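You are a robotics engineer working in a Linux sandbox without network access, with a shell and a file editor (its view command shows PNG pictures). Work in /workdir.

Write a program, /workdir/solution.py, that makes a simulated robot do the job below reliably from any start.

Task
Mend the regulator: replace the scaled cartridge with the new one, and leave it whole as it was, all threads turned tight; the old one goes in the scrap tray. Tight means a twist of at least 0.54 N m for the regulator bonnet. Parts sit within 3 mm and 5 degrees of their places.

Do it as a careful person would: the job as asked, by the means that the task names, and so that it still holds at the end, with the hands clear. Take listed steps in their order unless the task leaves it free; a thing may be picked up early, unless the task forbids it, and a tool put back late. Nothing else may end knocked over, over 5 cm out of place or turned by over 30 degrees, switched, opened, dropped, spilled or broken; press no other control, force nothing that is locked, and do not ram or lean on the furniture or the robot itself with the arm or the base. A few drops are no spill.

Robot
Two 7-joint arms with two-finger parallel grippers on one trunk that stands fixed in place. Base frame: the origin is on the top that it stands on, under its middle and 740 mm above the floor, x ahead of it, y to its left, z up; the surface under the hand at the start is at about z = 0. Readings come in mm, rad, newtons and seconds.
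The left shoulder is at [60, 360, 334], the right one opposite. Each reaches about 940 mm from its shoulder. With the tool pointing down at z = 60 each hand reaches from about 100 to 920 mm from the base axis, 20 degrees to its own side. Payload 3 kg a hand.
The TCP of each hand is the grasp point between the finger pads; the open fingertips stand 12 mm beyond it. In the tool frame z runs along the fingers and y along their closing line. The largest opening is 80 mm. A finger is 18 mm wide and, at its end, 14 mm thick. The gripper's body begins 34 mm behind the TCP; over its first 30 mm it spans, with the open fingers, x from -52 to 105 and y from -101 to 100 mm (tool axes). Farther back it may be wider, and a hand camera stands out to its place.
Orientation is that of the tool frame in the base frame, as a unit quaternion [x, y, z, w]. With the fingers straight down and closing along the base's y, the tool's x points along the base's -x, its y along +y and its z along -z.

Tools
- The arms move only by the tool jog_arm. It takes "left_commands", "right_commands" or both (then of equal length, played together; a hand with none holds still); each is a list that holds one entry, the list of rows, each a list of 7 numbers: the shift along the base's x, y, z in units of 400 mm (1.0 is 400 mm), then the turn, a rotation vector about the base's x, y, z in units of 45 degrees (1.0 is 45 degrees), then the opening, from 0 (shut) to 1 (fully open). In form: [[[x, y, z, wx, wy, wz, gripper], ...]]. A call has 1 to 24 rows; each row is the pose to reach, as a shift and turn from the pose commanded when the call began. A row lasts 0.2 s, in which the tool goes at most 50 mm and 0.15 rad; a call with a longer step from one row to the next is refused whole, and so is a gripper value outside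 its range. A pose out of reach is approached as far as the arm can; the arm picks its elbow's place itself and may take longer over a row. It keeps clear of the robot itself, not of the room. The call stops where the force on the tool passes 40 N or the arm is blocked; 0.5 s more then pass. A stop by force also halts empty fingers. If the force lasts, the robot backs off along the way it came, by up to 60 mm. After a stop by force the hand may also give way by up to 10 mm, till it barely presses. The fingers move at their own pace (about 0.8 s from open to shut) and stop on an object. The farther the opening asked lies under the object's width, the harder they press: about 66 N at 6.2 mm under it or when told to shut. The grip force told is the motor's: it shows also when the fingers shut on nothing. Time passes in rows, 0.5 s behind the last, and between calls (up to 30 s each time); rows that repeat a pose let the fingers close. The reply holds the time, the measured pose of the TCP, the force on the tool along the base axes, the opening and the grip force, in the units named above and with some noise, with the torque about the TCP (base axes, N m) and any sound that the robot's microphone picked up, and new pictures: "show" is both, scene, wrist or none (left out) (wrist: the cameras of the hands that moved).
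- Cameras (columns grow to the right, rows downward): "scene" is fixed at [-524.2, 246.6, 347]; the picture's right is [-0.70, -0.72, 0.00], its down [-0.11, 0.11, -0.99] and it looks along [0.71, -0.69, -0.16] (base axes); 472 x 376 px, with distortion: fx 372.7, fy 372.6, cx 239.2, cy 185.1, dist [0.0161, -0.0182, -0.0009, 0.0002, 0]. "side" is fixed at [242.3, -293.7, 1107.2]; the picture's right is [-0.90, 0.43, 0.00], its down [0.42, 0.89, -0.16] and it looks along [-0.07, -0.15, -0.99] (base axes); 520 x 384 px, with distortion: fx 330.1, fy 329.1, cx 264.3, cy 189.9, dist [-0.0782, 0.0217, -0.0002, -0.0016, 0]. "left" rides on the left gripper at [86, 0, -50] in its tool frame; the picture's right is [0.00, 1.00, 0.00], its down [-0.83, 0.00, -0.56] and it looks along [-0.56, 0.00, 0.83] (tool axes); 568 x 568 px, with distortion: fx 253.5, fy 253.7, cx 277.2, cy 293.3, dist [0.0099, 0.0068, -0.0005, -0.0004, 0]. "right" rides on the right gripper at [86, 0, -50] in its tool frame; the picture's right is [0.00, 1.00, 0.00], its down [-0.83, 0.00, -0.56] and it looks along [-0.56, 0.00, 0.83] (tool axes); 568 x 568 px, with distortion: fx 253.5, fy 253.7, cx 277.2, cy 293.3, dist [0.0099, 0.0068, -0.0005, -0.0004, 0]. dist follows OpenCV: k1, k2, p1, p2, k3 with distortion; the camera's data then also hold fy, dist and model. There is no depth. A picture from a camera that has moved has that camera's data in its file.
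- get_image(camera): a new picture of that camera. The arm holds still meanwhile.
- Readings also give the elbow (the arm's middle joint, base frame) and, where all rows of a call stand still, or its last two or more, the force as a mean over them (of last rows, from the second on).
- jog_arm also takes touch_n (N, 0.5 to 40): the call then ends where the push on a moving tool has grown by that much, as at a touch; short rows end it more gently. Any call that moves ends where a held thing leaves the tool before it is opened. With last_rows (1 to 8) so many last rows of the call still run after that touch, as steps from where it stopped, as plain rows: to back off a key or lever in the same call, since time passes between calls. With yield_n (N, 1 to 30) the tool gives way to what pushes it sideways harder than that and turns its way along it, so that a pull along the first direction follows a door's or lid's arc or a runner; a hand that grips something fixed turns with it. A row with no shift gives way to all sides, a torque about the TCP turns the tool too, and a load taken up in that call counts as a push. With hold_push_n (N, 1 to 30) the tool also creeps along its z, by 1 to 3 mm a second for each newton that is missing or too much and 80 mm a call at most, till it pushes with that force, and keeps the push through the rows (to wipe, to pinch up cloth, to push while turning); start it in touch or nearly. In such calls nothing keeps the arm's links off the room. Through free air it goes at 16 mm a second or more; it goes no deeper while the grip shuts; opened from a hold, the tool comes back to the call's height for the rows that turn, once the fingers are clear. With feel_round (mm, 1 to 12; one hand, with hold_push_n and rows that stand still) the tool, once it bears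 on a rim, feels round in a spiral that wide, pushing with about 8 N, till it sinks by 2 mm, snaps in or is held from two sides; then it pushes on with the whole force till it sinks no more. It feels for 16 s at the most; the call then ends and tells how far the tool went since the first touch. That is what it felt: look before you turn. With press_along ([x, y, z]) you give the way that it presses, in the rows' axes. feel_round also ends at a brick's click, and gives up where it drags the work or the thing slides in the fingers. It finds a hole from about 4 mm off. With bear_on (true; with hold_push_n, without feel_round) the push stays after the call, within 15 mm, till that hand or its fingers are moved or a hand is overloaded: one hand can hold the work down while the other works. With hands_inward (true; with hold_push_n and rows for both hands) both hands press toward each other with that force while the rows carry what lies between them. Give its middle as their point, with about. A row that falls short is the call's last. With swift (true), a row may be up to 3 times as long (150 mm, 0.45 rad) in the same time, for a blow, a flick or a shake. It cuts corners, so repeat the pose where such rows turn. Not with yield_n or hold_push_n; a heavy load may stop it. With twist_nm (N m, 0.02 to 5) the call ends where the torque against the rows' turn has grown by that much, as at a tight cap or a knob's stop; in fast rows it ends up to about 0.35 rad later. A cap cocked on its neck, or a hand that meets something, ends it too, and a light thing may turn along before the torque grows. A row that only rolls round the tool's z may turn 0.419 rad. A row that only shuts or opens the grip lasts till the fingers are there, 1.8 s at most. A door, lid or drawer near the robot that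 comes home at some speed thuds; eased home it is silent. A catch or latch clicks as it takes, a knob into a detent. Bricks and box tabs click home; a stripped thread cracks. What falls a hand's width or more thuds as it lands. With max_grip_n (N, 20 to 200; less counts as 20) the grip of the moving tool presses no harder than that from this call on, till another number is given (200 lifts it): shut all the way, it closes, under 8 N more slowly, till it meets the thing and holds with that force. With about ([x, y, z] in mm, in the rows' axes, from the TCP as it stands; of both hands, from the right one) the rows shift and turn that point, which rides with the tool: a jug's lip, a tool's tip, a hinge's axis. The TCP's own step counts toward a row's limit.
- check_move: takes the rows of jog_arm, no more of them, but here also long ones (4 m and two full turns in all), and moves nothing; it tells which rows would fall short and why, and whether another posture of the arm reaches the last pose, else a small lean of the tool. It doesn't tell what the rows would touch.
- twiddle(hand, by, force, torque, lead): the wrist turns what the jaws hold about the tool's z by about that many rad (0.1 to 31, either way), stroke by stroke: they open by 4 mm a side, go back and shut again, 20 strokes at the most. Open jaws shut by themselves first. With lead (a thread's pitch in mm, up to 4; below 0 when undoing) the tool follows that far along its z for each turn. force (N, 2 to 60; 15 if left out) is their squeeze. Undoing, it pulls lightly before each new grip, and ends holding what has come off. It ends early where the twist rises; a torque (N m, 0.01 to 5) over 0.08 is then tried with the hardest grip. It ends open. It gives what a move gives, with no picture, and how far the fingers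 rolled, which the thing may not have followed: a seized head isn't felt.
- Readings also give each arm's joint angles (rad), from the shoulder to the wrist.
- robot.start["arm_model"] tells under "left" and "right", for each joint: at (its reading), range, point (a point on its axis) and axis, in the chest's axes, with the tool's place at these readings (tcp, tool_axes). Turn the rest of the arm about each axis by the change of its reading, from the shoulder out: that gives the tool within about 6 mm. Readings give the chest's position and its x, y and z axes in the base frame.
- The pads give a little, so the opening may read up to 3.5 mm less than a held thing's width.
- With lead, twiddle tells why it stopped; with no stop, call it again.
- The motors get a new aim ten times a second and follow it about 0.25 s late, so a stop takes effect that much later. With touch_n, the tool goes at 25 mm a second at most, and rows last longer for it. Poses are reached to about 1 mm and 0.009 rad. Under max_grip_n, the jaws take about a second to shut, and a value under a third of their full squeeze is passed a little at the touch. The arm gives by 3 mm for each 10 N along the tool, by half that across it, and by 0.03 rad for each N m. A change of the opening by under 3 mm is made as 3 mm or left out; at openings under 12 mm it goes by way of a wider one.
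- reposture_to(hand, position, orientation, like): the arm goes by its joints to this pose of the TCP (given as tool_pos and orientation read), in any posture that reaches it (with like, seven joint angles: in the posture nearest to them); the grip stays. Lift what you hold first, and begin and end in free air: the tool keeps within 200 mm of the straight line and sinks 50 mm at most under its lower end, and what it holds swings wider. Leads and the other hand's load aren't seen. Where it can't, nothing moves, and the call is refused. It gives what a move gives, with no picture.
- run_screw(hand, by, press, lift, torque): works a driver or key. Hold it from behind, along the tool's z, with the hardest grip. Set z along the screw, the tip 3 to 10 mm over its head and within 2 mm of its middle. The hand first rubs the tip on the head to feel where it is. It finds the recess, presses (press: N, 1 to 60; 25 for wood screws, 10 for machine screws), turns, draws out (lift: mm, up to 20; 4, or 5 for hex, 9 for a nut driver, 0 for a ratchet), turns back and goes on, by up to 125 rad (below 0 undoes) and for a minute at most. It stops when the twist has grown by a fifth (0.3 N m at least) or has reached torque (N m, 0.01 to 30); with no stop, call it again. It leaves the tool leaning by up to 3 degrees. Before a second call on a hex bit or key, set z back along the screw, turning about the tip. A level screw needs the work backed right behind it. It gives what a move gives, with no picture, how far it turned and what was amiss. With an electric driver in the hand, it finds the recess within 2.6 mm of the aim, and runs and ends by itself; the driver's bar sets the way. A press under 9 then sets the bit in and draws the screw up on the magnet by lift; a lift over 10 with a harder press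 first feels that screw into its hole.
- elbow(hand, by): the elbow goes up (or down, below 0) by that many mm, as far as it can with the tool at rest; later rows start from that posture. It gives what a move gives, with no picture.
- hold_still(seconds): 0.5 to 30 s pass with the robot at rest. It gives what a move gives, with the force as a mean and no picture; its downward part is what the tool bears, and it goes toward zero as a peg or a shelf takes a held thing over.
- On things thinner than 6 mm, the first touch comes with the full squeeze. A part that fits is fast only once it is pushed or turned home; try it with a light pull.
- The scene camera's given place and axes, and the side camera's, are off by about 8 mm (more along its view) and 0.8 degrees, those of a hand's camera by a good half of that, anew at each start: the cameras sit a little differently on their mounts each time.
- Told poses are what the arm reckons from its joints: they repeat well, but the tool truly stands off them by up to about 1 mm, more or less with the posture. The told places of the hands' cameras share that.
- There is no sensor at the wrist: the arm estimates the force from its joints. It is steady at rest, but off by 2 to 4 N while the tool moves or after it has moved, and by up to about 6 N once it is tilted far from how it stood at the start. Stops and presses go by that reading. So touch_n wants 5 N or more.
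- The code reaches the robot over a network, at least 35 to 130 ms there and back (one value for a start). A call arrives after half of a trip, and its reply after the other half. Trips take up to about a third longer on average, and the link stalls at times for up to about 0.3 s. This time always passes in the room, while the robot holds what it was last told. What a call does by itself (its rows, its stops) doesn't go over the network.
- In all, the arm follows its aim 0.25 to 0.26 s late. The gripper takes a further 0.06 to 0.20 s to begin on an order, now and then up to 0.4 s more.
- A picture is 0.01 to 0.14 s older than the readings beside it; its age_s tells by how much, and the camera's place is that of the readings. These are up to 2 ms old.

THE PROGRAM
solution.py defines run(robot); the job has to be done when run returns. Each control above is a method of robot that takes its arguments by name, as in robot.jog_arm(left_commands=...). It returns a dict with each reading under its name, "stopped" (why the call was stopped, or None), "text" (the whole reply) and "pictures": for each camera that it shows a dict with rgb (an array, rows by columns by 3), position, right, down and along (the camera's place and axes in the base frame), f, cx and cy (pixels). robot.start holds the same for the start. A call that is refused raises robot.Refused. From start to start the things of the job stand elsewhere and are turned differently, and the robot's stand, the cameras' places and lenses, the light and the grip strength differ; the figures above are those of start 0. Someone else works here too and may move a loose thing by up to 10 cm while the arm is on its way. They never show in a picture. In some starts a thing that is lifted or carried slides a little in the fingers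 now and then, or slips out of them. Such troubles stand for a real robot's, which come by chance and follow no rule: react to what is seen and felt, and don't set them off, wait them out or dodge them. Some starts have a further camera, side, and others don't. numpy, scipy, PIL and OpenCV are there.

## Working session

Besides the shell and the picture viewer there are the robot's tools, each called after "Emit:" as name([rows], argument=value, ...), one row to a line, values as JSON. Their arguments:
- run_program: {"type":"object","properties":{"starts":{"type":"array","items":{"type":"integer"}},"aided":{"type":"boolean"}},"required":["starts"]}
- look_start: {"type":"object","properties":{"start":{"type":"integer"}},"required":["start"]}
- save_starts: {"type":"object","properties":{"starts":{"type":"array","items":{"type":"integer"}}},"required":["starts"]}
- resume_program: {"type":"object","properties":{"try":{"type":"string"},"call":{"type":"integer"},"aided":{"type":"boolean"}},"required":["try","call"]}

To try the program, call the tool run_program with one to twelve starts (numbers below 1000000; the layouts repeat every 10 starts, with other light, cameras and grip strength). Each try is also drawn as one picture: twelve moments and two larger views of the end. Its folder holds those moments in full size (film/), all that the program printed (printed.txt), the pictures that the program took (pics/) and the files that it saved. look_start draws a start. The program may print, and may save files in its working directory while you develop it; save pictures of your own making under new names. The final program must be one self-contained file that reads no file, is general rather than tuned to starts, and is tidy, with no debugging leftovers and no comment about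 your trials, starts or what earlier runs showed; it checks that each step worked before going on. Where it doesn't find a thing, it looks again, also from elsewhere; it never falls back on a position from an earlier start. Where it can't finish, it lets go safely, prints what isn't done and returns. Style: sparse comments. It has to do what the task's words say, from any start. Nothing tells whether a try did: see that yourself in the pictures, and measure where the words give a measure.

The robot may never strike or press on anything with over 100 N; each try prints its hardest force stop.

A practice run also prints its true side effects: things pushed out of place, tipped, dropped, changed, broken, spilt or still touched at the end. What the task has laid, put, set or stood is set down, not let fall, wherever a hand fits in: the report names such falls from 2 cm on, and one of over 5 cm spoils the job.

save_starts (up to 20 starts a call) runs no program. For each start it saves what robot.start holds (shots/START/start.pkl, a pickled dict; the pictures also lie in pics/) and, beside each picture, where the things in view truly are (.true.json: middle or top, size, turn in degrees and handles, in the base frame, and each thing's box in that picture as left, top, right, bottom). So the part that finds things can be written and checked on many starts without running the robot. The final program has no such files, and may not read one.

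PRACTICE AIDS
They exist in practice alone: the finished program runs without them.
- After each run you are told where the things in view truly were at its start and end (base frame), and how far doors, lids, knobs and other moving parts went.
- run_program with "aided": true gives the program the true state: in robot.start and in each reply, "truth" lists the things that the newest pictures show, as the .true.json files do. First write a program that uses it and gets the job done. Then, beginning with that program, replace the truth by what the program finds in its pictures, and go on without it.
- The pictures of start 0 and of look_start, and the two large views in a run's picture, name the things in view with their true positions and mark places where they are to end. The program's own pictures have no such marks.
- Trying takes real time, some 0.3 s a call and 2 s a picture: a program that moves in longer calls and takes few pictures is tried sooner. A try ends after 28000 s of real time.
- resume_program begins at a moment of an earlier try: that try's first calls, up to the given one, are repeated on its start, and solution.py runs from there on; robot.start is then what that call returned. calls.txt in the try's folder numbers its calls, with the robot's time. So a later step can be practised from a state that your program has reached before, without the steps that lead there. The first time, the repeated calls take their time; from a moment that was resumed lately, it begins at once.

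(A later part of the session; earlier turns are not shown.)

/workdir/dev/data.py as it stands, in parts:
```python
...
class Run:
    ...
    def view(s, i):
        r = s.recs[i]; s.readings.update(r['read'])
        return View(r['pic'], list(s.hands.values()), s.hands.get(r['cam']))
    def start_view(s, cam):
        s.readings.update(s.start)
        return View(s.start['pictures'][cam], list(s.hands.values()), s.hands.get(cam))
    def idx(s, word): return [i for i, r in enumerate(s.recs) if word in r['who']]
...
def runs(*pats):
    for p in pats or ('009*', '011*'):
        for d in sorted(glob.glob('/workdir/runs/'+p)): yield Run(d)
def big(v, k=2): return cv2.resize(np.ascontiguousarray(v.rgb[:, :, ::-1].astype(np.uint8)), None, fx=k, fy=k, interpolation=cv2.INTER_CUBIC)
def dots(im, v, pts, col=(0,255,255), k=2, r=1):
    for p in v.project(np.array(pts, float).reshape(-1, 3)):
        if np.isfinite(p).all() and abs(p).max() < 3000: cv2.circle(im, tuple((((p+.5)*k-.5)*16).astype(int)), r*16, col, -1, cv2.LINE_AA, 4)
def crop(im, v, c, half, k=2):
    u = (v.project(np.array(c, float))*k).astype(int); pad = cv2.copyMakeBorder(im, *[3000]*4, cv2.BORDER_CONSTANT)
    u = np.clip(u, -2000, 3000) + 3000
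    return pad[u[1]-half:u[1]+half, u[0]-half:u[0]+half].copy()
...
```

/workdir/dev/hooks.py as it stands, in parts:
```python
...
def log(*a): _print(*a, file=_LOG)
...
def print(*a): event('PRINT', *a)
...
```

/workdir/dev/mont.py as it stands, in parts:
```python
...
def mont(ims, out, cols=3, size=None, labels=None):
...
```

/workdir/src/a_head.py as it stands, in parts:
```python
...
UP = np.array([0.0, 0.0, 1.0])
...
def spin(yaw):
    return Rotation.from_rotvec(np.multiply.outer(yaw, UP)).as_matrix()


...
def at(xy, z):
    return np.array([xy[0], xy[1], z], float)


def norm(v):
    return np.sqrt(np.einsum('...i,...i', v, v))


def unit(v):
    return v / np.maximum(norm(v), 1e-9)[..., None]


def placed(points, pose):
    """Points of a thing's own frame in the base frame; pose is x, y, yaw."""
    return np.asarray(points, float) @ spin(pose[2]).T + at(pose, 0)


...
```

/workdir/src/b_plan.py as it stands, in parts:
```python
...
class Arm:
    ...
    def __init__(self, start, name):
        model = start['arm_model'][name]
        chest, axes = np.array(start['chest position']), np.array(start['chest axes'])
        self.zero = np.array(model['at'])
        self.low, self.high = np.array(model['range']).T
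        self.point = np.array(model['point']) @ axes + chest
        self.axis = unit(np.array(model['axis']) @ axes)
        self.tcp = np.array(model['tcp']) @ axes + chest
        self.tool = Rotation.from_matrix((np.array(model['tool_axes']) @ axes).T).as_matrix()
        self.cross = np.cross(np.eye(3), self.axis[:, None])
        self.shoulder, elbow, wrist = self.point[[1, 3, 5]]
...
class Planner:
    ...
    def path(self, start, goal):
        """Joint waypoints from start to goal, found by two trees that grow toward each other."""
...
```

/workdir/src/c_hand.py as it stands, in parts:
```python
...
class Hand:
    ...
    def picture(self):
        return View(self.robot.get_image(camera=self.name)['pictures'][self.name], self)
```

```bash
cd /workdir; cat dev/hooks.py dev/data.py dev/log.sh dev/lay.py dev/mont.py; ls runs
```

```text
# ---------------- development hooks ----------------
import pickle as _pk, time as _tm, traceback as _tb, inspect as _in
np.set_printoptions(precision=2, suppress=True, linewidth=220)
SEEN = {}
_LOG = open('log.txt', 'w', buffering=1)
_print = print
EVENTS = []
def log(*a): _print(*a, file=_LOG)
def event(*a): log('!!', *a); EVENTS.append(' '.join(map(str, a))[:170])
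def print(*a): event('PRINT', *a)
class Spy:
    def __init__(s, robot):
        s._r = robot; s.start = robot.start; s.Refused = robot.Refused; s.n = 0; s.k = 0; s.last = dict(robot.start); s.t0 = _tm.process_time(); s.held = {}
        s.see(robot.start)
        _pk.dump(robot.start, open('p00.pkl', 'wb'))
    def see(s, r):
        t = r.get('truth') or []
        for x in (t['things'] if isinstance(t, dict) else t):
            if x['name'] == 'scrap tray' and 'top' not in x: continue
            old = SEEN.get(x['name']); c = np.array(x.get('centre', x.get('top')))
            near = min(norm(c - s.last[h+'_tool_pos']) for h in ('left', 'right'))
            if old and near > 45 and x['name'] not in s.held and norm(c - old.get('centre', old.get('top'))) > 3 and old.get('near', 99) > 45:
                event(s.n, 'MOVED', x['name'], old.get('centre', old.get('top')), c, x.get('tilt'))
            SEEN[x['name']] = {**x, 'near': near, 'n': s.n}
    def __getattr__(s, name):
        def f(**kw):
            s.n += 1
            who = '>'.join(fr.function for fr in reversed(_in.stack(0)[1:10]) if fr.function not in ('call', 'jog', 'run', 'shift', 'toward', '<module>', 'f', '_run', 'main', 'step', 'attempt', '<genexpr>', '<lambda>', '_run_code', '_run_module_as_main', 'set_opening', 'picture'))
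            cpu = _tm.process_time() - s.t0
            try: r = getattr(s._r, name)(**kw)
            except Exception as e:
                s.n -= 1; s.t0 = _tm.process_time()
                event(s.n, who[-30:], 'REFUSED', e); log('    ', kw.get('hand'), s.last.get(kw.get('hand', '')+'_joint angles'), np.round(kw.get('like', []), 3).tolist()); raise
            s.t0 = _tm.process_time()
            if name == 'get_image':
                s.k += 1; s.see(r)
                _pk.dump({'pic': r['pictures'][kw['camera']], 'cam': kw['camera'], 'read': {k: v for k, v in s.last.items() if k not in ('pictures', 'truth')}, 'truth': r.get('truth'), 'seen': SEEN, 'who': who}, open('p%02d.pkl' % s.k, 'wb'))
                log(s.n, who[-40:], 'PIC p%02d' % s.k, 'cpu%.1f' % cpu if cpu > 1 else ''); return r
            s.last.update(r); s.see(r)
            h = kw.get('hand') or ('left' if 'left_commands' in kw else 'right')
            R = Rotation.from_quat(r[h+'_orientation']).as_matrix()
            extra = [x for x in r['text'].split('\n') if x and not x.startswith(('left_', 'right_', 'chest', 'clock', 'left joints', 'right joints', 'stops so far', 'stopped'))]
            dev = 'dev %.2f' % abs(np.array(r[h+'_joint angles']) - kw['like']).max() if 'like' in kw else ''
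            held, now = '', {}
            if r[h+'_finger_force'] > 10:
                for k, t in SEEN.items():
                    if 'centre' in t and ('cartridge' in k or 'regulator' in k) and t['n'] == s.n:
                        d = np.array(t['centre']) - r[h+'_tool_pos']
                        if norm(d) < 36 and abs(t['size'][0] - {0: 40, 1: 24, 2: 54}[int(np.searchsorted([20, 29], r[h+'_finger_gap']))]) < 3:
                            held += '[%s %s t%s]' % (k[-6:], np.round(d @ R, 0), t.get('tilt')); now[k] = d @ R
                            if k in s.held and norm(now[k] - s.held[k]) > 2.2 and 'screw' not in who: event(s.n, who[-25:], 'SLID', k, s.held[k], now[k], 't', t.get('tilt'))
            s.held = now
            stop = str(r['stopped'] or '')
            if stop and 'as much as was asked' not in stop and 'by the amount asked' not in stop: event(s.n, who[-25:], stop[:130])
            if extra: event(s.n, who[-25:], extra)
            log(s.n, who[-40:], h[0], 't%.0f' % r['clock'], 'cpu%.1f' % cpu if cpu > 1 else '', r[h+'_tool_pos'], 'y%.1f' % np.degrees(np.arctan2(-R[0,1], R[1,1])), 'F', r[h+'_force'], 'T', r[h+'_ft_torque'][2], 'g', r[h+'_finger_gap'], dev, held, 'STOP' if stop else '')
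            return r
        return f
_run = run
def run(robot):
    try: _run(Spy(robot))
    except Exception as e: log(_tb.format_exc()); event('EXC', repr(e), [f.name for f in _tb.extract_tb(e.__traceback__)][-5:])
    for e in EVENTS[-6:]: _print(e)
import sys, glob, pickle, time, re, types, numpy as np
sys.path.insert(0,'/workdir/dev')
for _f in ['a_head','b_plan','c_hand']+[x.split('/')[-1][:-3] for x in sorted(glob.glob('/workdir/src/d_*.py'))]:
    exec(compile(open(f'/workdir/src/{_f}.py').read(), _f, 'exec'))
from lay import lay
np.set_printoptions(precision=2, suppress=True, linewidth=200)
class Run:
    def __init__(s, d):
        s.d = d; s.n = int(d.split('start')[-1]); s.reg, s.new, s.tray, s.leaf = lay(s.n)
        s.start = pickle.load(open(glob.glob(d+'/p00*.pkl')[0], 'rb'))
        s.readings = dict(s.start); robot = types.SimpleNamespace(start=s.start)
        s.hands = {h: Hand(robot, h, s.readings) for h in ('right', 'left')}
        s.files = sorted([f for f in glob.glob(d+'/p*.pkl') if 'p00' not in f], key=lambda f: int(re.findall(r'p(\d+)\.pkl', f)[0]))
        s.recs = [pickle.load(open(f, 'rb')) for f in s.files]
    def view(s, i):
        r = s.recs[i]; s.readings.update(r['read'])
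        return View(r['pic'], list(s.hands.values()), s.hands.get(r['cam']))
    def start_view(s, cam):
        s.readings.update(s.start)
        return View(s.start['pictures'][cam], list(s.hands.values()), s.hands.get(cam))
    def idx(s, word): return [i for i, r in enumerate(s.recs) if word in r['who']]
    def true(s, i, name):
        for t in s.recs[i]['truth'] or []:
            if name in t['name']: return t
def runs(*pats):
    for p in pats or ('009*', '011*'):
        for d in sorted(glob.glob('/workdir/runs/'+p)): yield Run(d)
def big(v, k=2): return cv2.resize(np.ascontiguousarray(v.rgb[:, :, ::-1].astype(np.uint8)), None, fx=k, fy=k, interpolation=cv2.INTER_CUBIC)
def dots(im, v, pts, col=(0,255,255), k=2, r=1):
    for p in v.project(np.array(pts, float).reshape(-1, 3)):
        if np.isfinite(p).all() and abs(p).max() < 3000: cv2.circle(im, tuple((((p+.5)*k-.5)*16).astype(int)), r*16, col, -1, cv2.LINE_AA, 4)
def crop(im, v, c, half, k=2):
    u = (v.project(np.array(c, float))*k).astype(int); pad = cv2.copyMakeBorder(im, *[3000]*4, cv2.BORDER_CONSTANT)
    u = np.clip(u, -2000, 3000) + 3000
    return pad[u[1]-half:u[1]+half, u[0]-half:u[0]+half].copy()
from mont import mont
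#!/bin/bash
sed -E 's/ +/ /g; s/, /,/g' /workdir/runs/$1*/log.txt | awk -v a=${2:-0} -v b=${3:-9999} '{if ($1+0>0) n=$1+0} n>=a && n<=b' | cut -c1-${4:-190}
import numpy as np
LAY={0:((251,-200),(287,-401),(32,-604,-87),(517,-283,-71)),1:((301,-150),(194,-94),(115,-646,-89),(561,-161,-75)),2:((301,-200),(148,-189),(74,-704,-114),(495,-120,-80)),
3:((301,50),(165,62),(116,-109,89),(583,70,-90)),4:((301,-150),(382,-282),(169,-615,-129),(557,-92,-82)),5:((301,150),(358,-70),(73,-172,-96),(506,62,-90)),6:((201,150),(293,193),(64,-172,-81),(518,69,-91)),
7:((99,-50),(246,-85),(346,278,72),(-170,-50,90)),8:((251,-200),(270,-399),(68,-679,-69),(460,-60,-69)),9:((251,-200),(266,-399),(-7,-605,-108),(502,-213,-97))}
def lay(s):
    r,c,t,l=LAY[s%10]
    return np.array([*r,0 if l[0]>r[0] else np.pi]), np.array(c,float), np.array([*t[:2],np.radians(t[2])]), np.array([*l[:2],np.radians(l[2]+90)])
import sys, cv2, numpy as np, pickle, os
def load(f):
    if f.endswith('.pkl'): return pickle.load(open(f,'rb'))['pic']['rgb'][:,:,::-1].copy()
    return cv2.imread(f)
def mont(ims, out, cols=3, size=None, labels=None):
    hs=max(i.shape[0] for i in ims); ws=max(i.shape[1] for i in ims)
    cells=[]
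    for k,i in enumerate(ims):
        c=np.zeros((hs,ws,3),np.uint8); c[:i.shape[0],:i.shape[1]]=i
        if size: c=cv2.resize(c,(size,int(size*hs/ws)),interpolation=cv2.INTER_CUBIC if size>ws else cv2.INTER_AREA)
        if labels: cv2.putText(c,labels[k],(3,16),0,0.55,(0,255,255),1,cv2.LINE_AA)
        cells.append(c)
    while len(cells)%cols: cells.append(np.zeros_like(cells[0]))
    cv2.imwrite(out,np.vstack([np.hstack(cells[i:i+cols]) for i in range(0,len(cells),cols)]))
if __name__=='__main__':
    out,cols,size=sys.argv[1],int(sys.argv[2]),int(sys.argv[3]); fs=sys.argv[4:]
    mont([load(f) for f in fs],out,cols,size or None,['/'.join(f.split('/')[-3:]).replace('/pics','')[-34:] for f in fs])
002_start7
003_start3
004_start3
005_start3
006_start3
007_start3
008_start3
009_start0
010_start21
010_start22
010_start23
010_start24
010_start25
010_start26
010_start27
010_start28
010_start29
011_start22
011_start23
011_start24
011_start25
011_start26
011_start27
011_start28
011_start29
011_start30
011_start31
011_start33
011_start37
```

```bash
cd /workdir; cat > /tmp/v1.py <<'E'
import sys; sys.path.insert(0,'/workdir/dev')
from data import *
R=list(runs('011_start22','011_start27'))
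ims=[]
for r in R:
    print(r.n,[ (i,x['cam'],x['who'][-22:]) for i,x in enumerate(r.recs)], list(r.start['pictures']))
    for c in ('right','left'): ims.append(big(r.start_view(c),1))
    for i in range(4): ims.append(big(r.view(i),1))
mont(ims,'view/m1.png',4,480)
E
python3 /tmp/v1.py
```

```text
22 [(0, 'right', 'survey'), (1, 'right', 'survey'), (2, 'left', 'survey'), (3, 'left', 'survey'), (4, 'left', 'to_regulator>calibrate'), (5, 'left', 'to_regulator>calibrate'), (6, 'left', 'to_regulator>calibrate'), (7, 'left', 'park')] ['scene', 'right', 'left', 'side']
27 [(0, 'right', 'survey'), (1, 'right', 'survey'), (2, 'left', 'survey'), (3, 'left', 'survey'), (4, 'left', 'to_regulator>calibrate'), (5, 'left', 'to_regulator>calibrate'), (6, 'left', 'to_regulator>calibrate'), (7, 'left', 'park'), (8, 'left', 'park'), (9, 'left', 'scrap_old'), (10, 'left', 'scrap_old>locate_tray'), (11, 'left', 'fit_new>pick>locate'), (12, 'left', 'fit_new>pick>locate'), (13, 'left', 'fit_new>fit'), (14, 'left', 'fit_spring>pick>locate'), (15, 'left', 'fit_spring>pick>locate'), (16, 'left', 'fit_spring>fit'), (17, 'left', 'fit_bonnet>pick>locate'), (18, 'left', 'fit_bonnet>pick>locate'), (19, 'left', 'fit_bonnet>fit')] ['scene', 'right', 'left', 'side']
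```

View /workdir/view/m1.png

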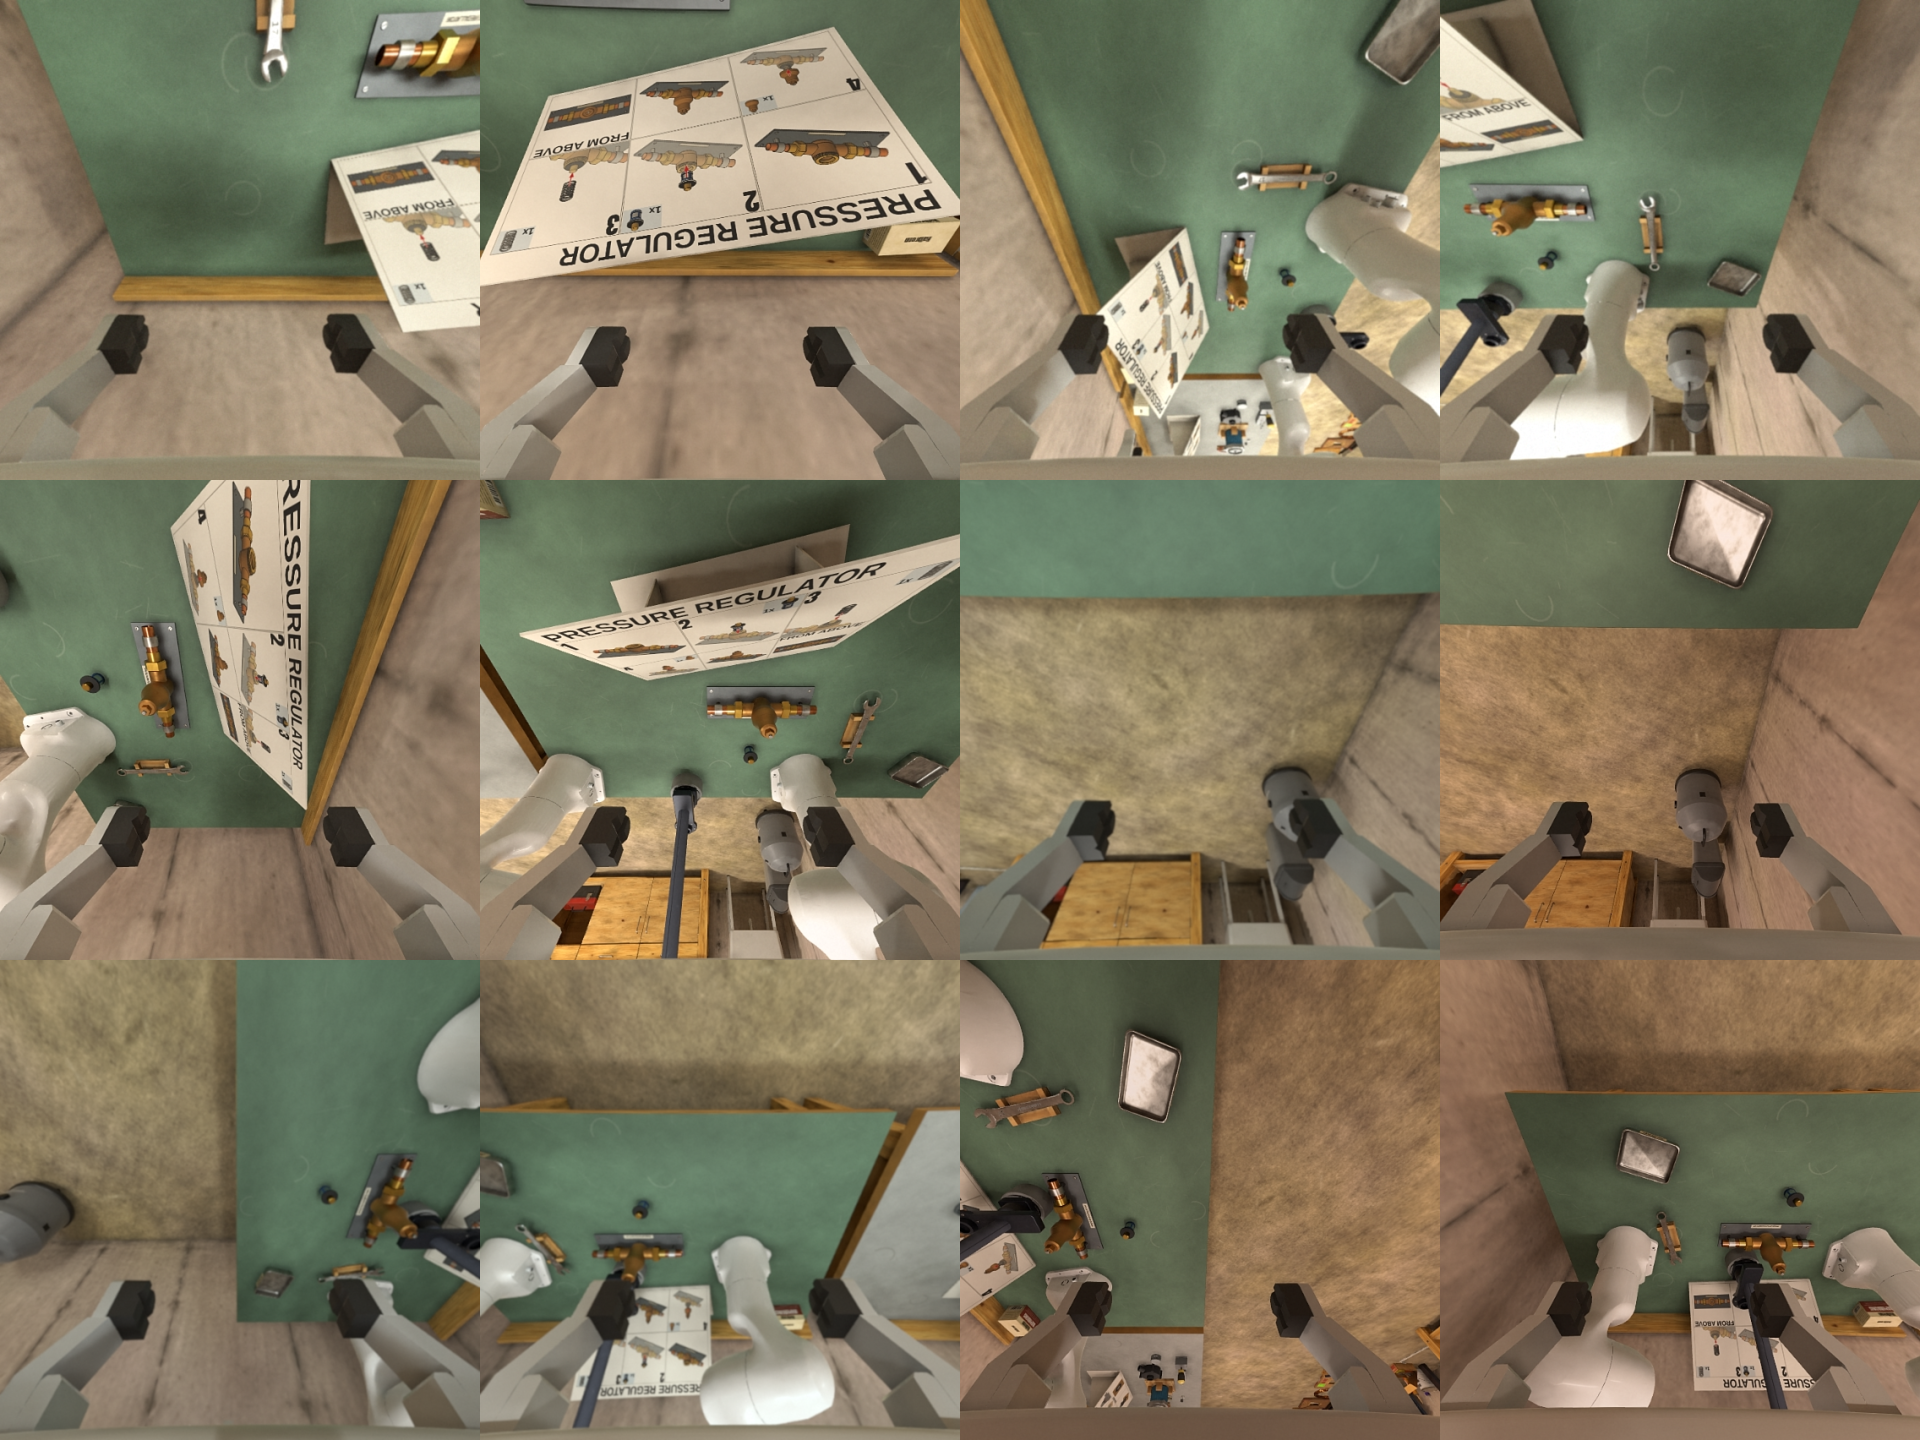

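```bash
cd /workdir; cat > /tmp/v1.py <<'E'
import sys; sys.path.insert(0,'/workdir/dev')
from data import *
r=list(runs('011_start27'))[0]
ims=[big(r.view(i),1) for i in (4,5,6,7,9,10,11,12,13,15,18,19)]
mont(ims,'view/m1.png',4,500)
E
python3 /tmp/v1.py
```

```text
(no output)
```

View /workdir/view/m1.png

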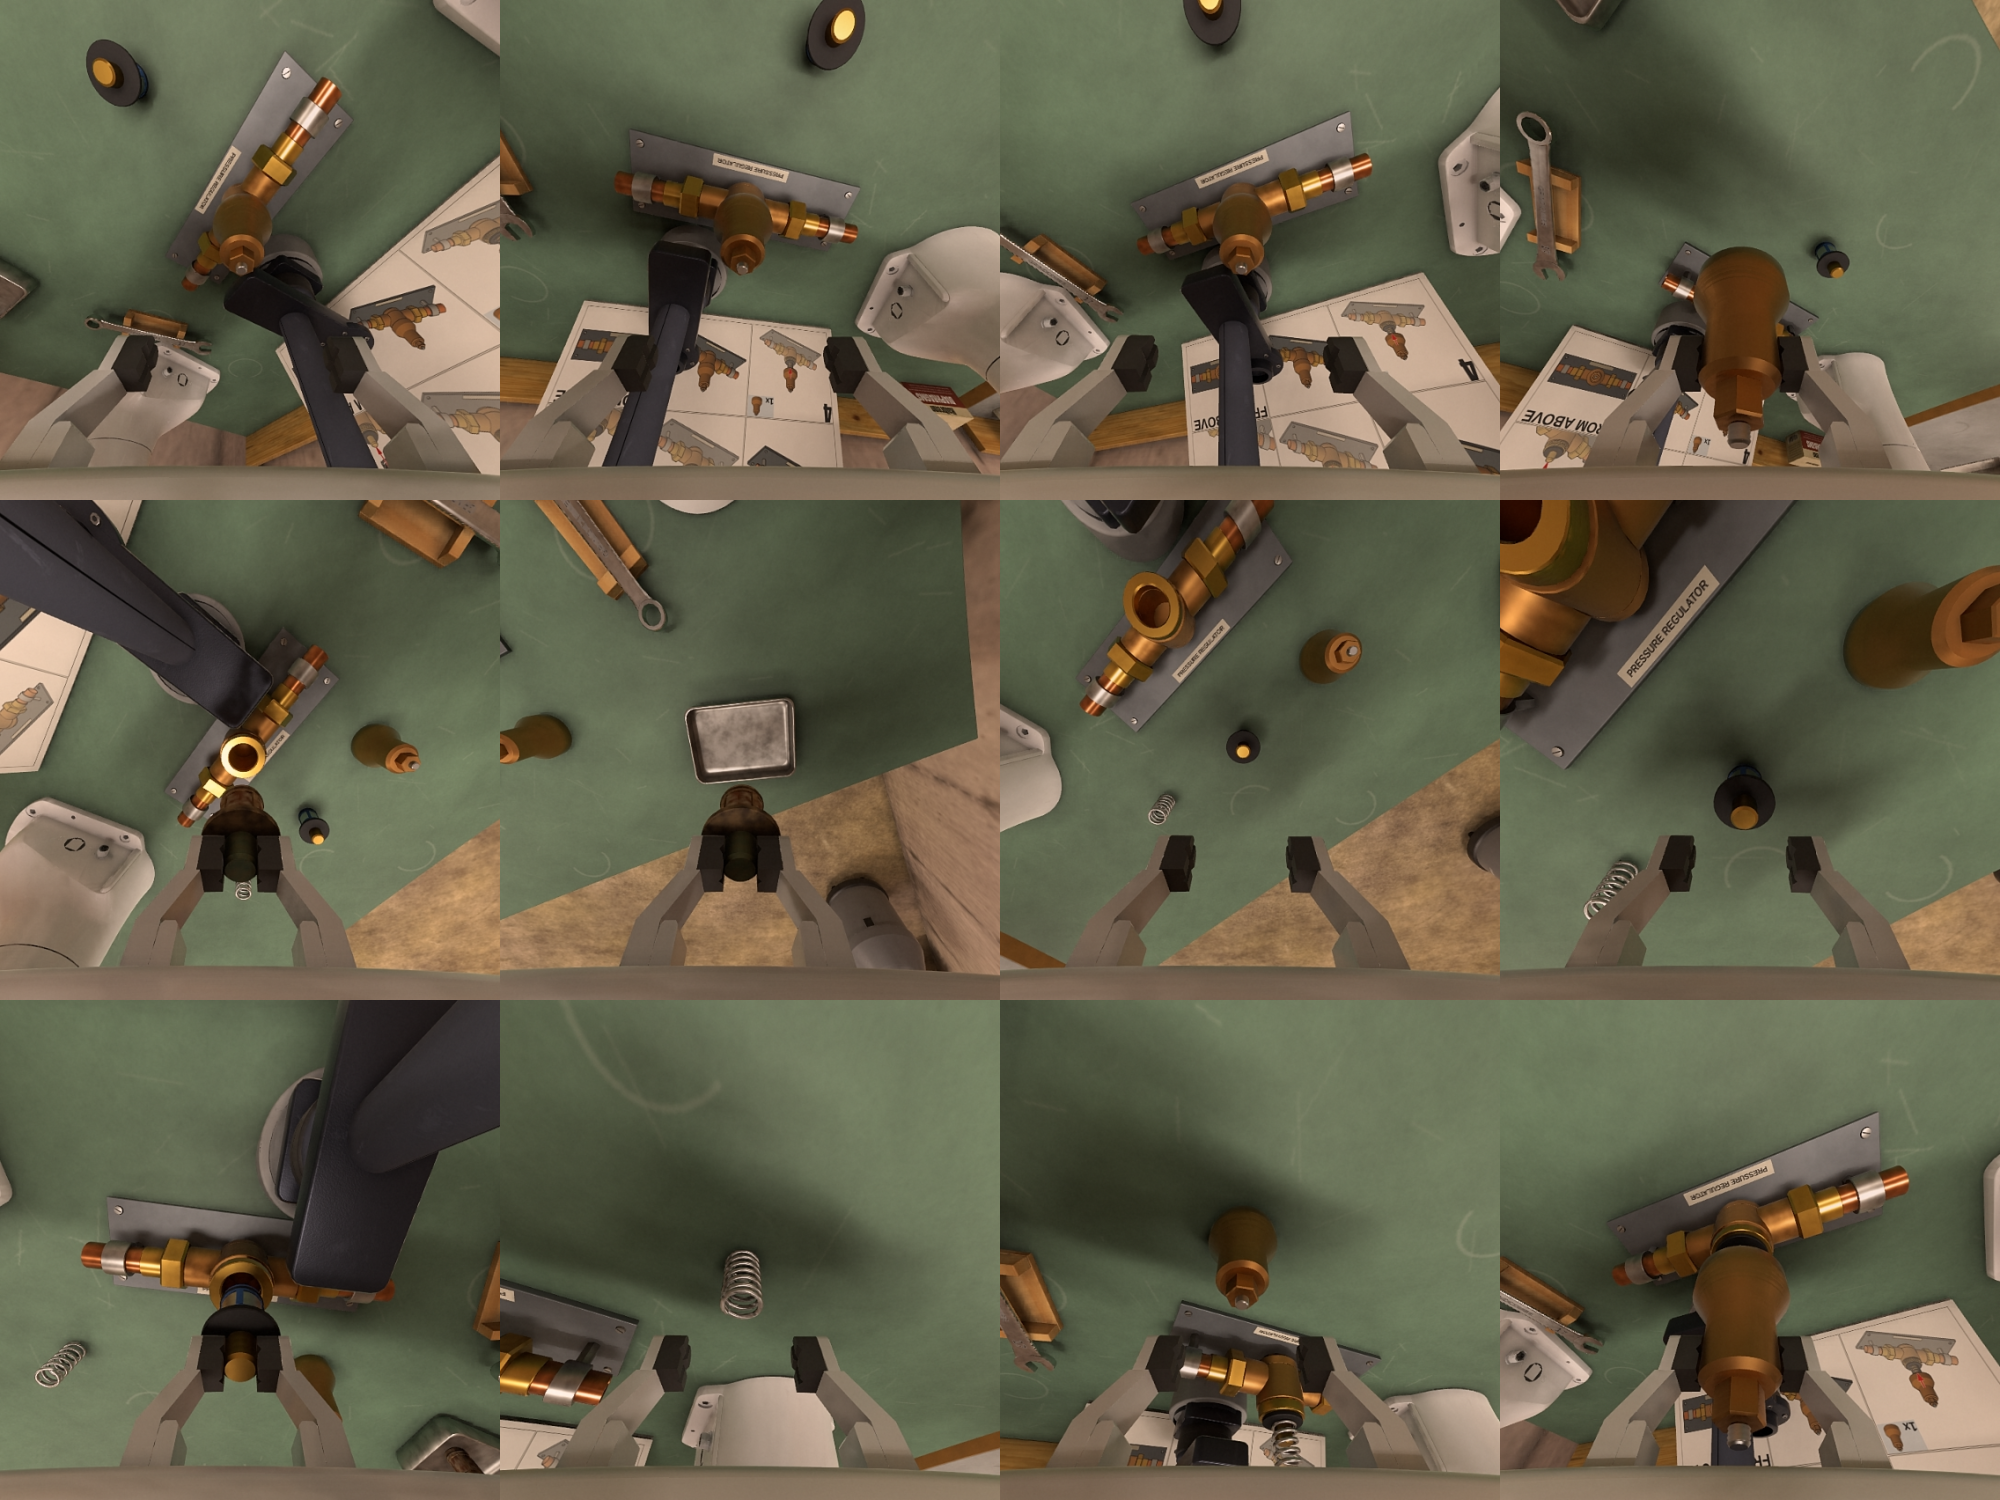

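```bash
cd /workdir; cat > src/d_view.py <<'E'


# Pictures

def ramp(value, zero, one):
    return np.clip((value - zero) / (one - zero), 0, 1).astype(np.float32)


def disc(radius):
    return cv2.getStructuringElement(cv2.MORPH_ELLIPSE, (2 * int(radius) + 1,) * 2)


class View:
    """A picture with its camera. Colours are judged against the green mat, which cancels light and colour cast."""

    def __init__(self, picture, hands, hand=None):
        self.hand, self.rgb = hand, np.float32(picture['rgb'])
        self.origin = np.array(picture['position'], float)
        self.axes = np.array([picture[key] for key in ('right', 'down', 'along')], float)
        self.focal = np.array([picture['f'], picture.get('fy', picture['f'])])
        self.middle = np.array([picture['cx'], picture['cy']])
        self.lens = np.array(picture.get('dist', np.zeros(5)), float)
        self.clear = self.past_robot(hands)
        red, green, blue = np.moveaxis(np.log(cv2.GaussianBlur(self.rgb, (0, 0), 0.7) + 4), 2, 0)
        tone = np.stack([red - green, blue - green, green], 2)
        greens = tone[(self.clear > 0.5) & (tone[..., 0] < -0.14) & (tone[..., 1] < 0.05) & (green > 3.5)]
        red, blue, light = np.moveaxis(tone - np.float32(np.median(greens, 0) if len(greens) > 500 else (-0.33, -0.3, 4.7)), 2, 0)
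        thing = np.maximum(ramp(np.hypot(red, blue), 0.07, 0.19), ramp(light, -1.1, -1.6))
        brass = thing * ramp(red - blue, 0.3, 0.6)
        solid = cv2.morphologyEx(thing, cv2.MORPH_CLOSE, disc(1 + 3 * self.focal[0] / self.origin[2]))
        self.layers = {'mat': 1 - thing, 'thing': solid, 'brass': brass, 'grey': solid * (1 - brass),
                       'dark': thing * (1 - brass) * ramp(light, -0.1, -0.45),
                       'white': thing * (1 - brass) * ramp(light, -0.1, 0.25)}

    def camera(self, mount=None):
        """The camera's place and axes, with the error of its mount taken out."""
        if mount is None:
            mount = self.hand.mount if self.hand else np.zeros(6)
        return self.origin + mount[:3] @ self.axes, Rotation.from_rotvec(mount[3:] / 300).as_matrix() @ self.axes

    def project(self, points, mount=None):
        origin, axes = self.camera(mount)
        local = (points - origin) @ axes.T
        x, y = np.clip(np.moveaxis(local[..., :2], -1, 0) / np.maximum(local[..., 2], 1e-3), -1.6, 1.6)
        k1, k2, p1, p2, k3 = self.lens
        r2 = x * x + y * y
        scale = 1 + r2 * (k1 + r2 * (k2 + r2 * k3))
        return np.stack([x * scale + 2 * p1 * x * y + p2 * (r2 + 2 * x * x),
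                         y * scale + 2 * p2 * x * y + p1 * (r2 + 2 * y * y)], -1) * self.focal + self.middle

    def past_robot(self, hands):
        """1 where the robot itself does not stand in the view."""
        post = np.linspace((0, 0, 100), (-180, 0, 1000), 30)
        balls = [np.c_[post, np.full(30, 28)], [[0, 0, 30, 58], [25, 0, 95, 42], [-35, 0, 95, 42], [-80, 0, 95, 42]]]
        for hand in hands:
            arm = hand.arm
            balls.append(np.c_[arm.balls(hand.q)[0], arm.radius][~arm.load & ~arm.finger])
            balls.append([[*at(arm.shoulder, 60) - [back, 0, 0], 88] for back in (0, 70)])
            for side in (-1, 1):
                finger = [(0, side * (hand.gap / 2 + out), z) for out, z in ((6, 4), (8, -9), (14, -22), (20, -34))]
                balls.append(np.c_[hand.pos + finger @ hand.rot.T, [13, 14, 15, 17]])
            if hand.part:
                balls.append([[*hand.pos - drop * UP, hand.part.radius + 3] for drop in np.linspace(-10, hand.part.hold - 8, 5)])
        balls = np.vstack(balls)
        centres = balls[:, :3] - self.origin
        keep = norm(centres) > balls[:, 3] + 22
        height, width = self.rgb.shape[:2]
        pixels = np.mgrid[1.5:height:4, 1.5:width:4][::-1].transpose(1, 2, 0)
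        flat = cv2.undistortPoints(((pixels - self.middle) / self.focal).reshape(-1, 1, 2), np.eye(3), self.lens).reshape(pixels.shape)
        rays = unit(flat @ self.axes[:2] + self.axes[2])
        hidden = (rays @ centres[keep].T > np.sqrt(norm(centres[keep]) ** 2 - balls[keep, 3] ** 2)).any(2)
        if self.hand:
            hidden |= flat[..., 1] > 0.7
        return cv2.resize(np.float32(~hidden), (width, height))

    def sample(self, image, pixels):
        """The image at the pixels, which are rows of points; 0 outside it."""
        rows = np.float32(pixels)
        return np.vstack([cv2.remap(image, rows[i:i + 30000], None, cv2.INTER_LINEAR) for i in range(0, len(rows), 30000)])

    def edges(self, points, outward, reach, inner):
        """Looks along each outward direction for the step from the inner colour to the mat."""
        pixels = self.project(points)
        ways = unit(self.project(points + outward) - pixels)
        steps = np.arange(-reach - 3, reach + 3.1, 0.25)
        lines = pixels[:, None] + steps[:, None] * ways[:, None]
        inside, clear = (np.cumsum(self.sample(image, lines), 1) for image in (self.layers[inner], self.clear))
        mat = np.cumsum(self.sample(1 - self.layers['thing'], lines), 1)
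        contrast = (inside[:, 12:-12] - inside[:, :-24]) * (mat[:, 24:] - mat[:, 12:-12]) / 144 * (clear[:, 24:] - clear[:, :-24] > 23)
        best = np.argmax(contrast - 0.1 * abs(steps[12:-12]) / reach, 1)
        return pixels + (steps[12 + best, None] + 0.125) * ways, ways, ramp(contrast.max(1), 0.25, 0.6)
E
cat > src/d_zmodel.py <<'E'


# What the things look like

def lattice(xs, ys, z):
    return np.array([(x, y, z) for x in xs for y in ys], float)


def border(half_x, half_y, z, count, share=1.0):
    """Points along the sides of a rectangle, and their outward directions."""
    along = np.linspace(-share, share, count)
    sides = [(lattice([way * half_x], along * half_y, z), (way, 0, 0)) for way in (-1, 1)]
    sides += [(lattice(along[::2] * half_x, [way * half_y], z), (0, way, 0)) for way in (-1, 1)]
    return np.vstack([points for points, _ in sides]), np.vstack([np.tile(way, (len(points), 1)) for points, way in sides])


def posed(points, poses):
    return np.asarray(points, float) @ spin(poses[:, 2]).transpose(0, 2, 1) + (poses * [1, 1, 0])[:, None]


def rigid(*groups):
    return lambda view, poses: [(layer, posed(points, poses)) for layer, points in groups]


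def plate_rim(view, pose):
    points, outward = border(45, 130, 5, 40, 0.96)
    points, outward = placed(points, pose), outward @ spin(pose[2]).T
    points[((view.origin - points) * outward).sum(1) > 0, 2] = 0
    return points, outward


def trace(views, rim, pose, inner, reaches, hand=None):
    """Fits a thing's pose, and with hand its camera's mount too, to its rim; also gives the share of the rim that agrees."""
    state = np.r_[pose[:2], 100 * pose[2], 0, hand.mount if hand else []]
    start = state.copy()
    for reach in reaches:
        found = [view.edges(*rim(view, state[:3] / [1, 1, 100]), reach, inner) for view in views]

        def misses(state):
            mount = state[4:] if hand else None
            return np.concatenate([((view.project(rim(view, state[:3] / [1, 1, 100])[0], mount) - pixels) * ways).sum(1) + state[3]
                                   for view, (pixels, ways, _) in zip(views, found)])
        weights = np.concatenate([weights for _, _, weights in found])
        scale = max(0.5, reach / 5)
        state = least_squares(lambda state: np.r_[weights * np.arcsinh(misses(state) / scale), (state[:3] - start[:3]) / 30, state[3], state[4:] / 3],
                              state, loss='soft_l1').x
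        if hand:
            hand.mount = state[4:]
    return state[:3] / [1, 1, 100], np.mean(weights * (abs(misses(state)) < 1.5))
E
cat > /tmp/v2.py <<'E'
import sys; sys.path.insert(0,'/workdir/dev')
from data import *
ims=[]
for r in runs():
    I=r.idx('calibrate')
    for cam in ('right','left'):
        V=[r.view(i) for i in I if r.recs[i]['cam']==cam]
        if not V: continue
        h=r.hands[cam]; t=time.time()
        pose,q=trace(V,plate_rim,r.reg+[4,-4,0.03],'grey',(14,8,4,3),h)
        print(r.n,cam,len(V),pose-r.reg,'q%.2f'%q,h.mount,'%.1fs'%(time.time()-t))
        im=big(V[0]); pts,out=plate_rim(V[0],pose); dots(im,V[0],pts); px,w,wt=V[0].edges(pts,out,3,'grey')
        for p,k in zip(px,wt):
            if k>0: cv2.circle(im,tuple((((p+.5)*2-.5)*16).astype(int)),16,(0,0,255),-1,cv2.LINE_AA,4)
        ims.append(crop(im,V[0],at(pose,0),330))
mont(ims[:6],'view/m1.png',3,660)
E
python3 /tmp/v2.py
```

```text
0 right 1 [-4.35 -1.98 -0.  ] q0.87 [-0.06  1.15 -7.84  1.79 -0.95 -0.34] 0.1s
0 left 3 [ 1.08  0.57 -0.  ] q0.81 [-4.12  0.57 -1.67 -1.77 -0.48 -0.64] 0.2s
22 left 3 [ 2.41  0.64 -0.  ] q0.82 [-1.76 -4.07  4.23  0.73 -0.92 -1.16] 0.2s
23 right 3 [-0.1   1.34  0.01] q0.78 [ 3.53  2.1   1.4   1.84 -0.86  0.29] 0.2s
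23 left 1 [ 3.31 -2.18  0.  ] q0.84 [ 0.    0.74 -1.17 -0.28 -0.66 -0.43] 0.1s
24 right 1 [ 4.   -4.    0.03] q0.00 [0. 0. 0. 0. 0. 0.] 0.0s
24 left 3 [ 1.73 -0.14 -0.  ] q0.51 [ 0.59 -3.26  2.47  1.82 -1.04 -0.46] 0.2s
25 right 3 [-1.1   1.04  0.  ] q0.81 [-4.48 -4.03 -2.33  3.66  0.01 -0.83] 0.2s
25 left 1 [ 4.73 -2.21  0.  ] q0.82 [ 0.02 -1.32  2.24 -0.27 -0.9  -0.58] 0.1s
26 right 3 [-0.82 -0.38 -0.  ] q0.76 [ 1.83 -8.71  6.22  3.87 -1.23 -0.69] 0.2s
26 left 1 [ 2.37 -0.98  0.  ] q0.68 [ 0.02 -1.9   1.21 -2.45  0.16  0.25] 0.1s
27 left 3 [ 4.   -4.    0.03] q0.00 [0. 0. 0. 0. 0. 0.] 0.0s
28 right 1 [-4.59 -4.37 -0.  ] q0.84 [-0.04  0.84 -2.72  0.85  0.72  0.26] 0.1s
28 left 3 [ 1.15 -0.12 -0.01] q0.81 [ 0.38 -1.83 -2.71 -0.16 -2.18 -1.69] 0.2s
29 right 1 [ 5.47 -3.72 -0.  ] q0.85 [ 0.01  0.33 -1.01  2.36 -1.15 -0.37] 0.1s
29 left 3 [-0.52 -0.76 -0.  ] q0.82 [ 0.76  0.88  3.88 -0.31  0.59  0.52] 0.2s
30 right 1 [-0.78  1.45  0.  ] q0.84 [-0.07 -0.63  2.13 -0.16  0.56  0.19] 0.1s
30 left 3 [ 0.34 -1.28 -0.01] q0.82 [ 1.2   0.5  -1.11  1.23 -0.61 -0.19] 0.2s
31 right 1 [-0.2  -4.61  0.01] q0.77 [-0.04 -2.55  8.97 -0.25  1.36  0.88] 0.1s
31 left 3 [-0.32 -0.99  0.  ] q0.78 [-4.23 -1.09 -1.15  1.93 -0.08 -0.72] 0.2s
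33 right 3 [ 0.94 -1.88 -0.  ] q0.78 [ 9.02  4.1  11.08  2.84 -0.96  0.25] 0.2s
33 left 1 [ 2.07 -7.15 -0.  ] q0.83 [-0.03  2.44 -7.38  1.67 -0.39 -0.26] 0.1s
37 left 3 [-0.01  0.15 -0.  ] q0.71 [ 1.55  4.06  3.82  0.62 -0.28  0.07] 0.2s
```

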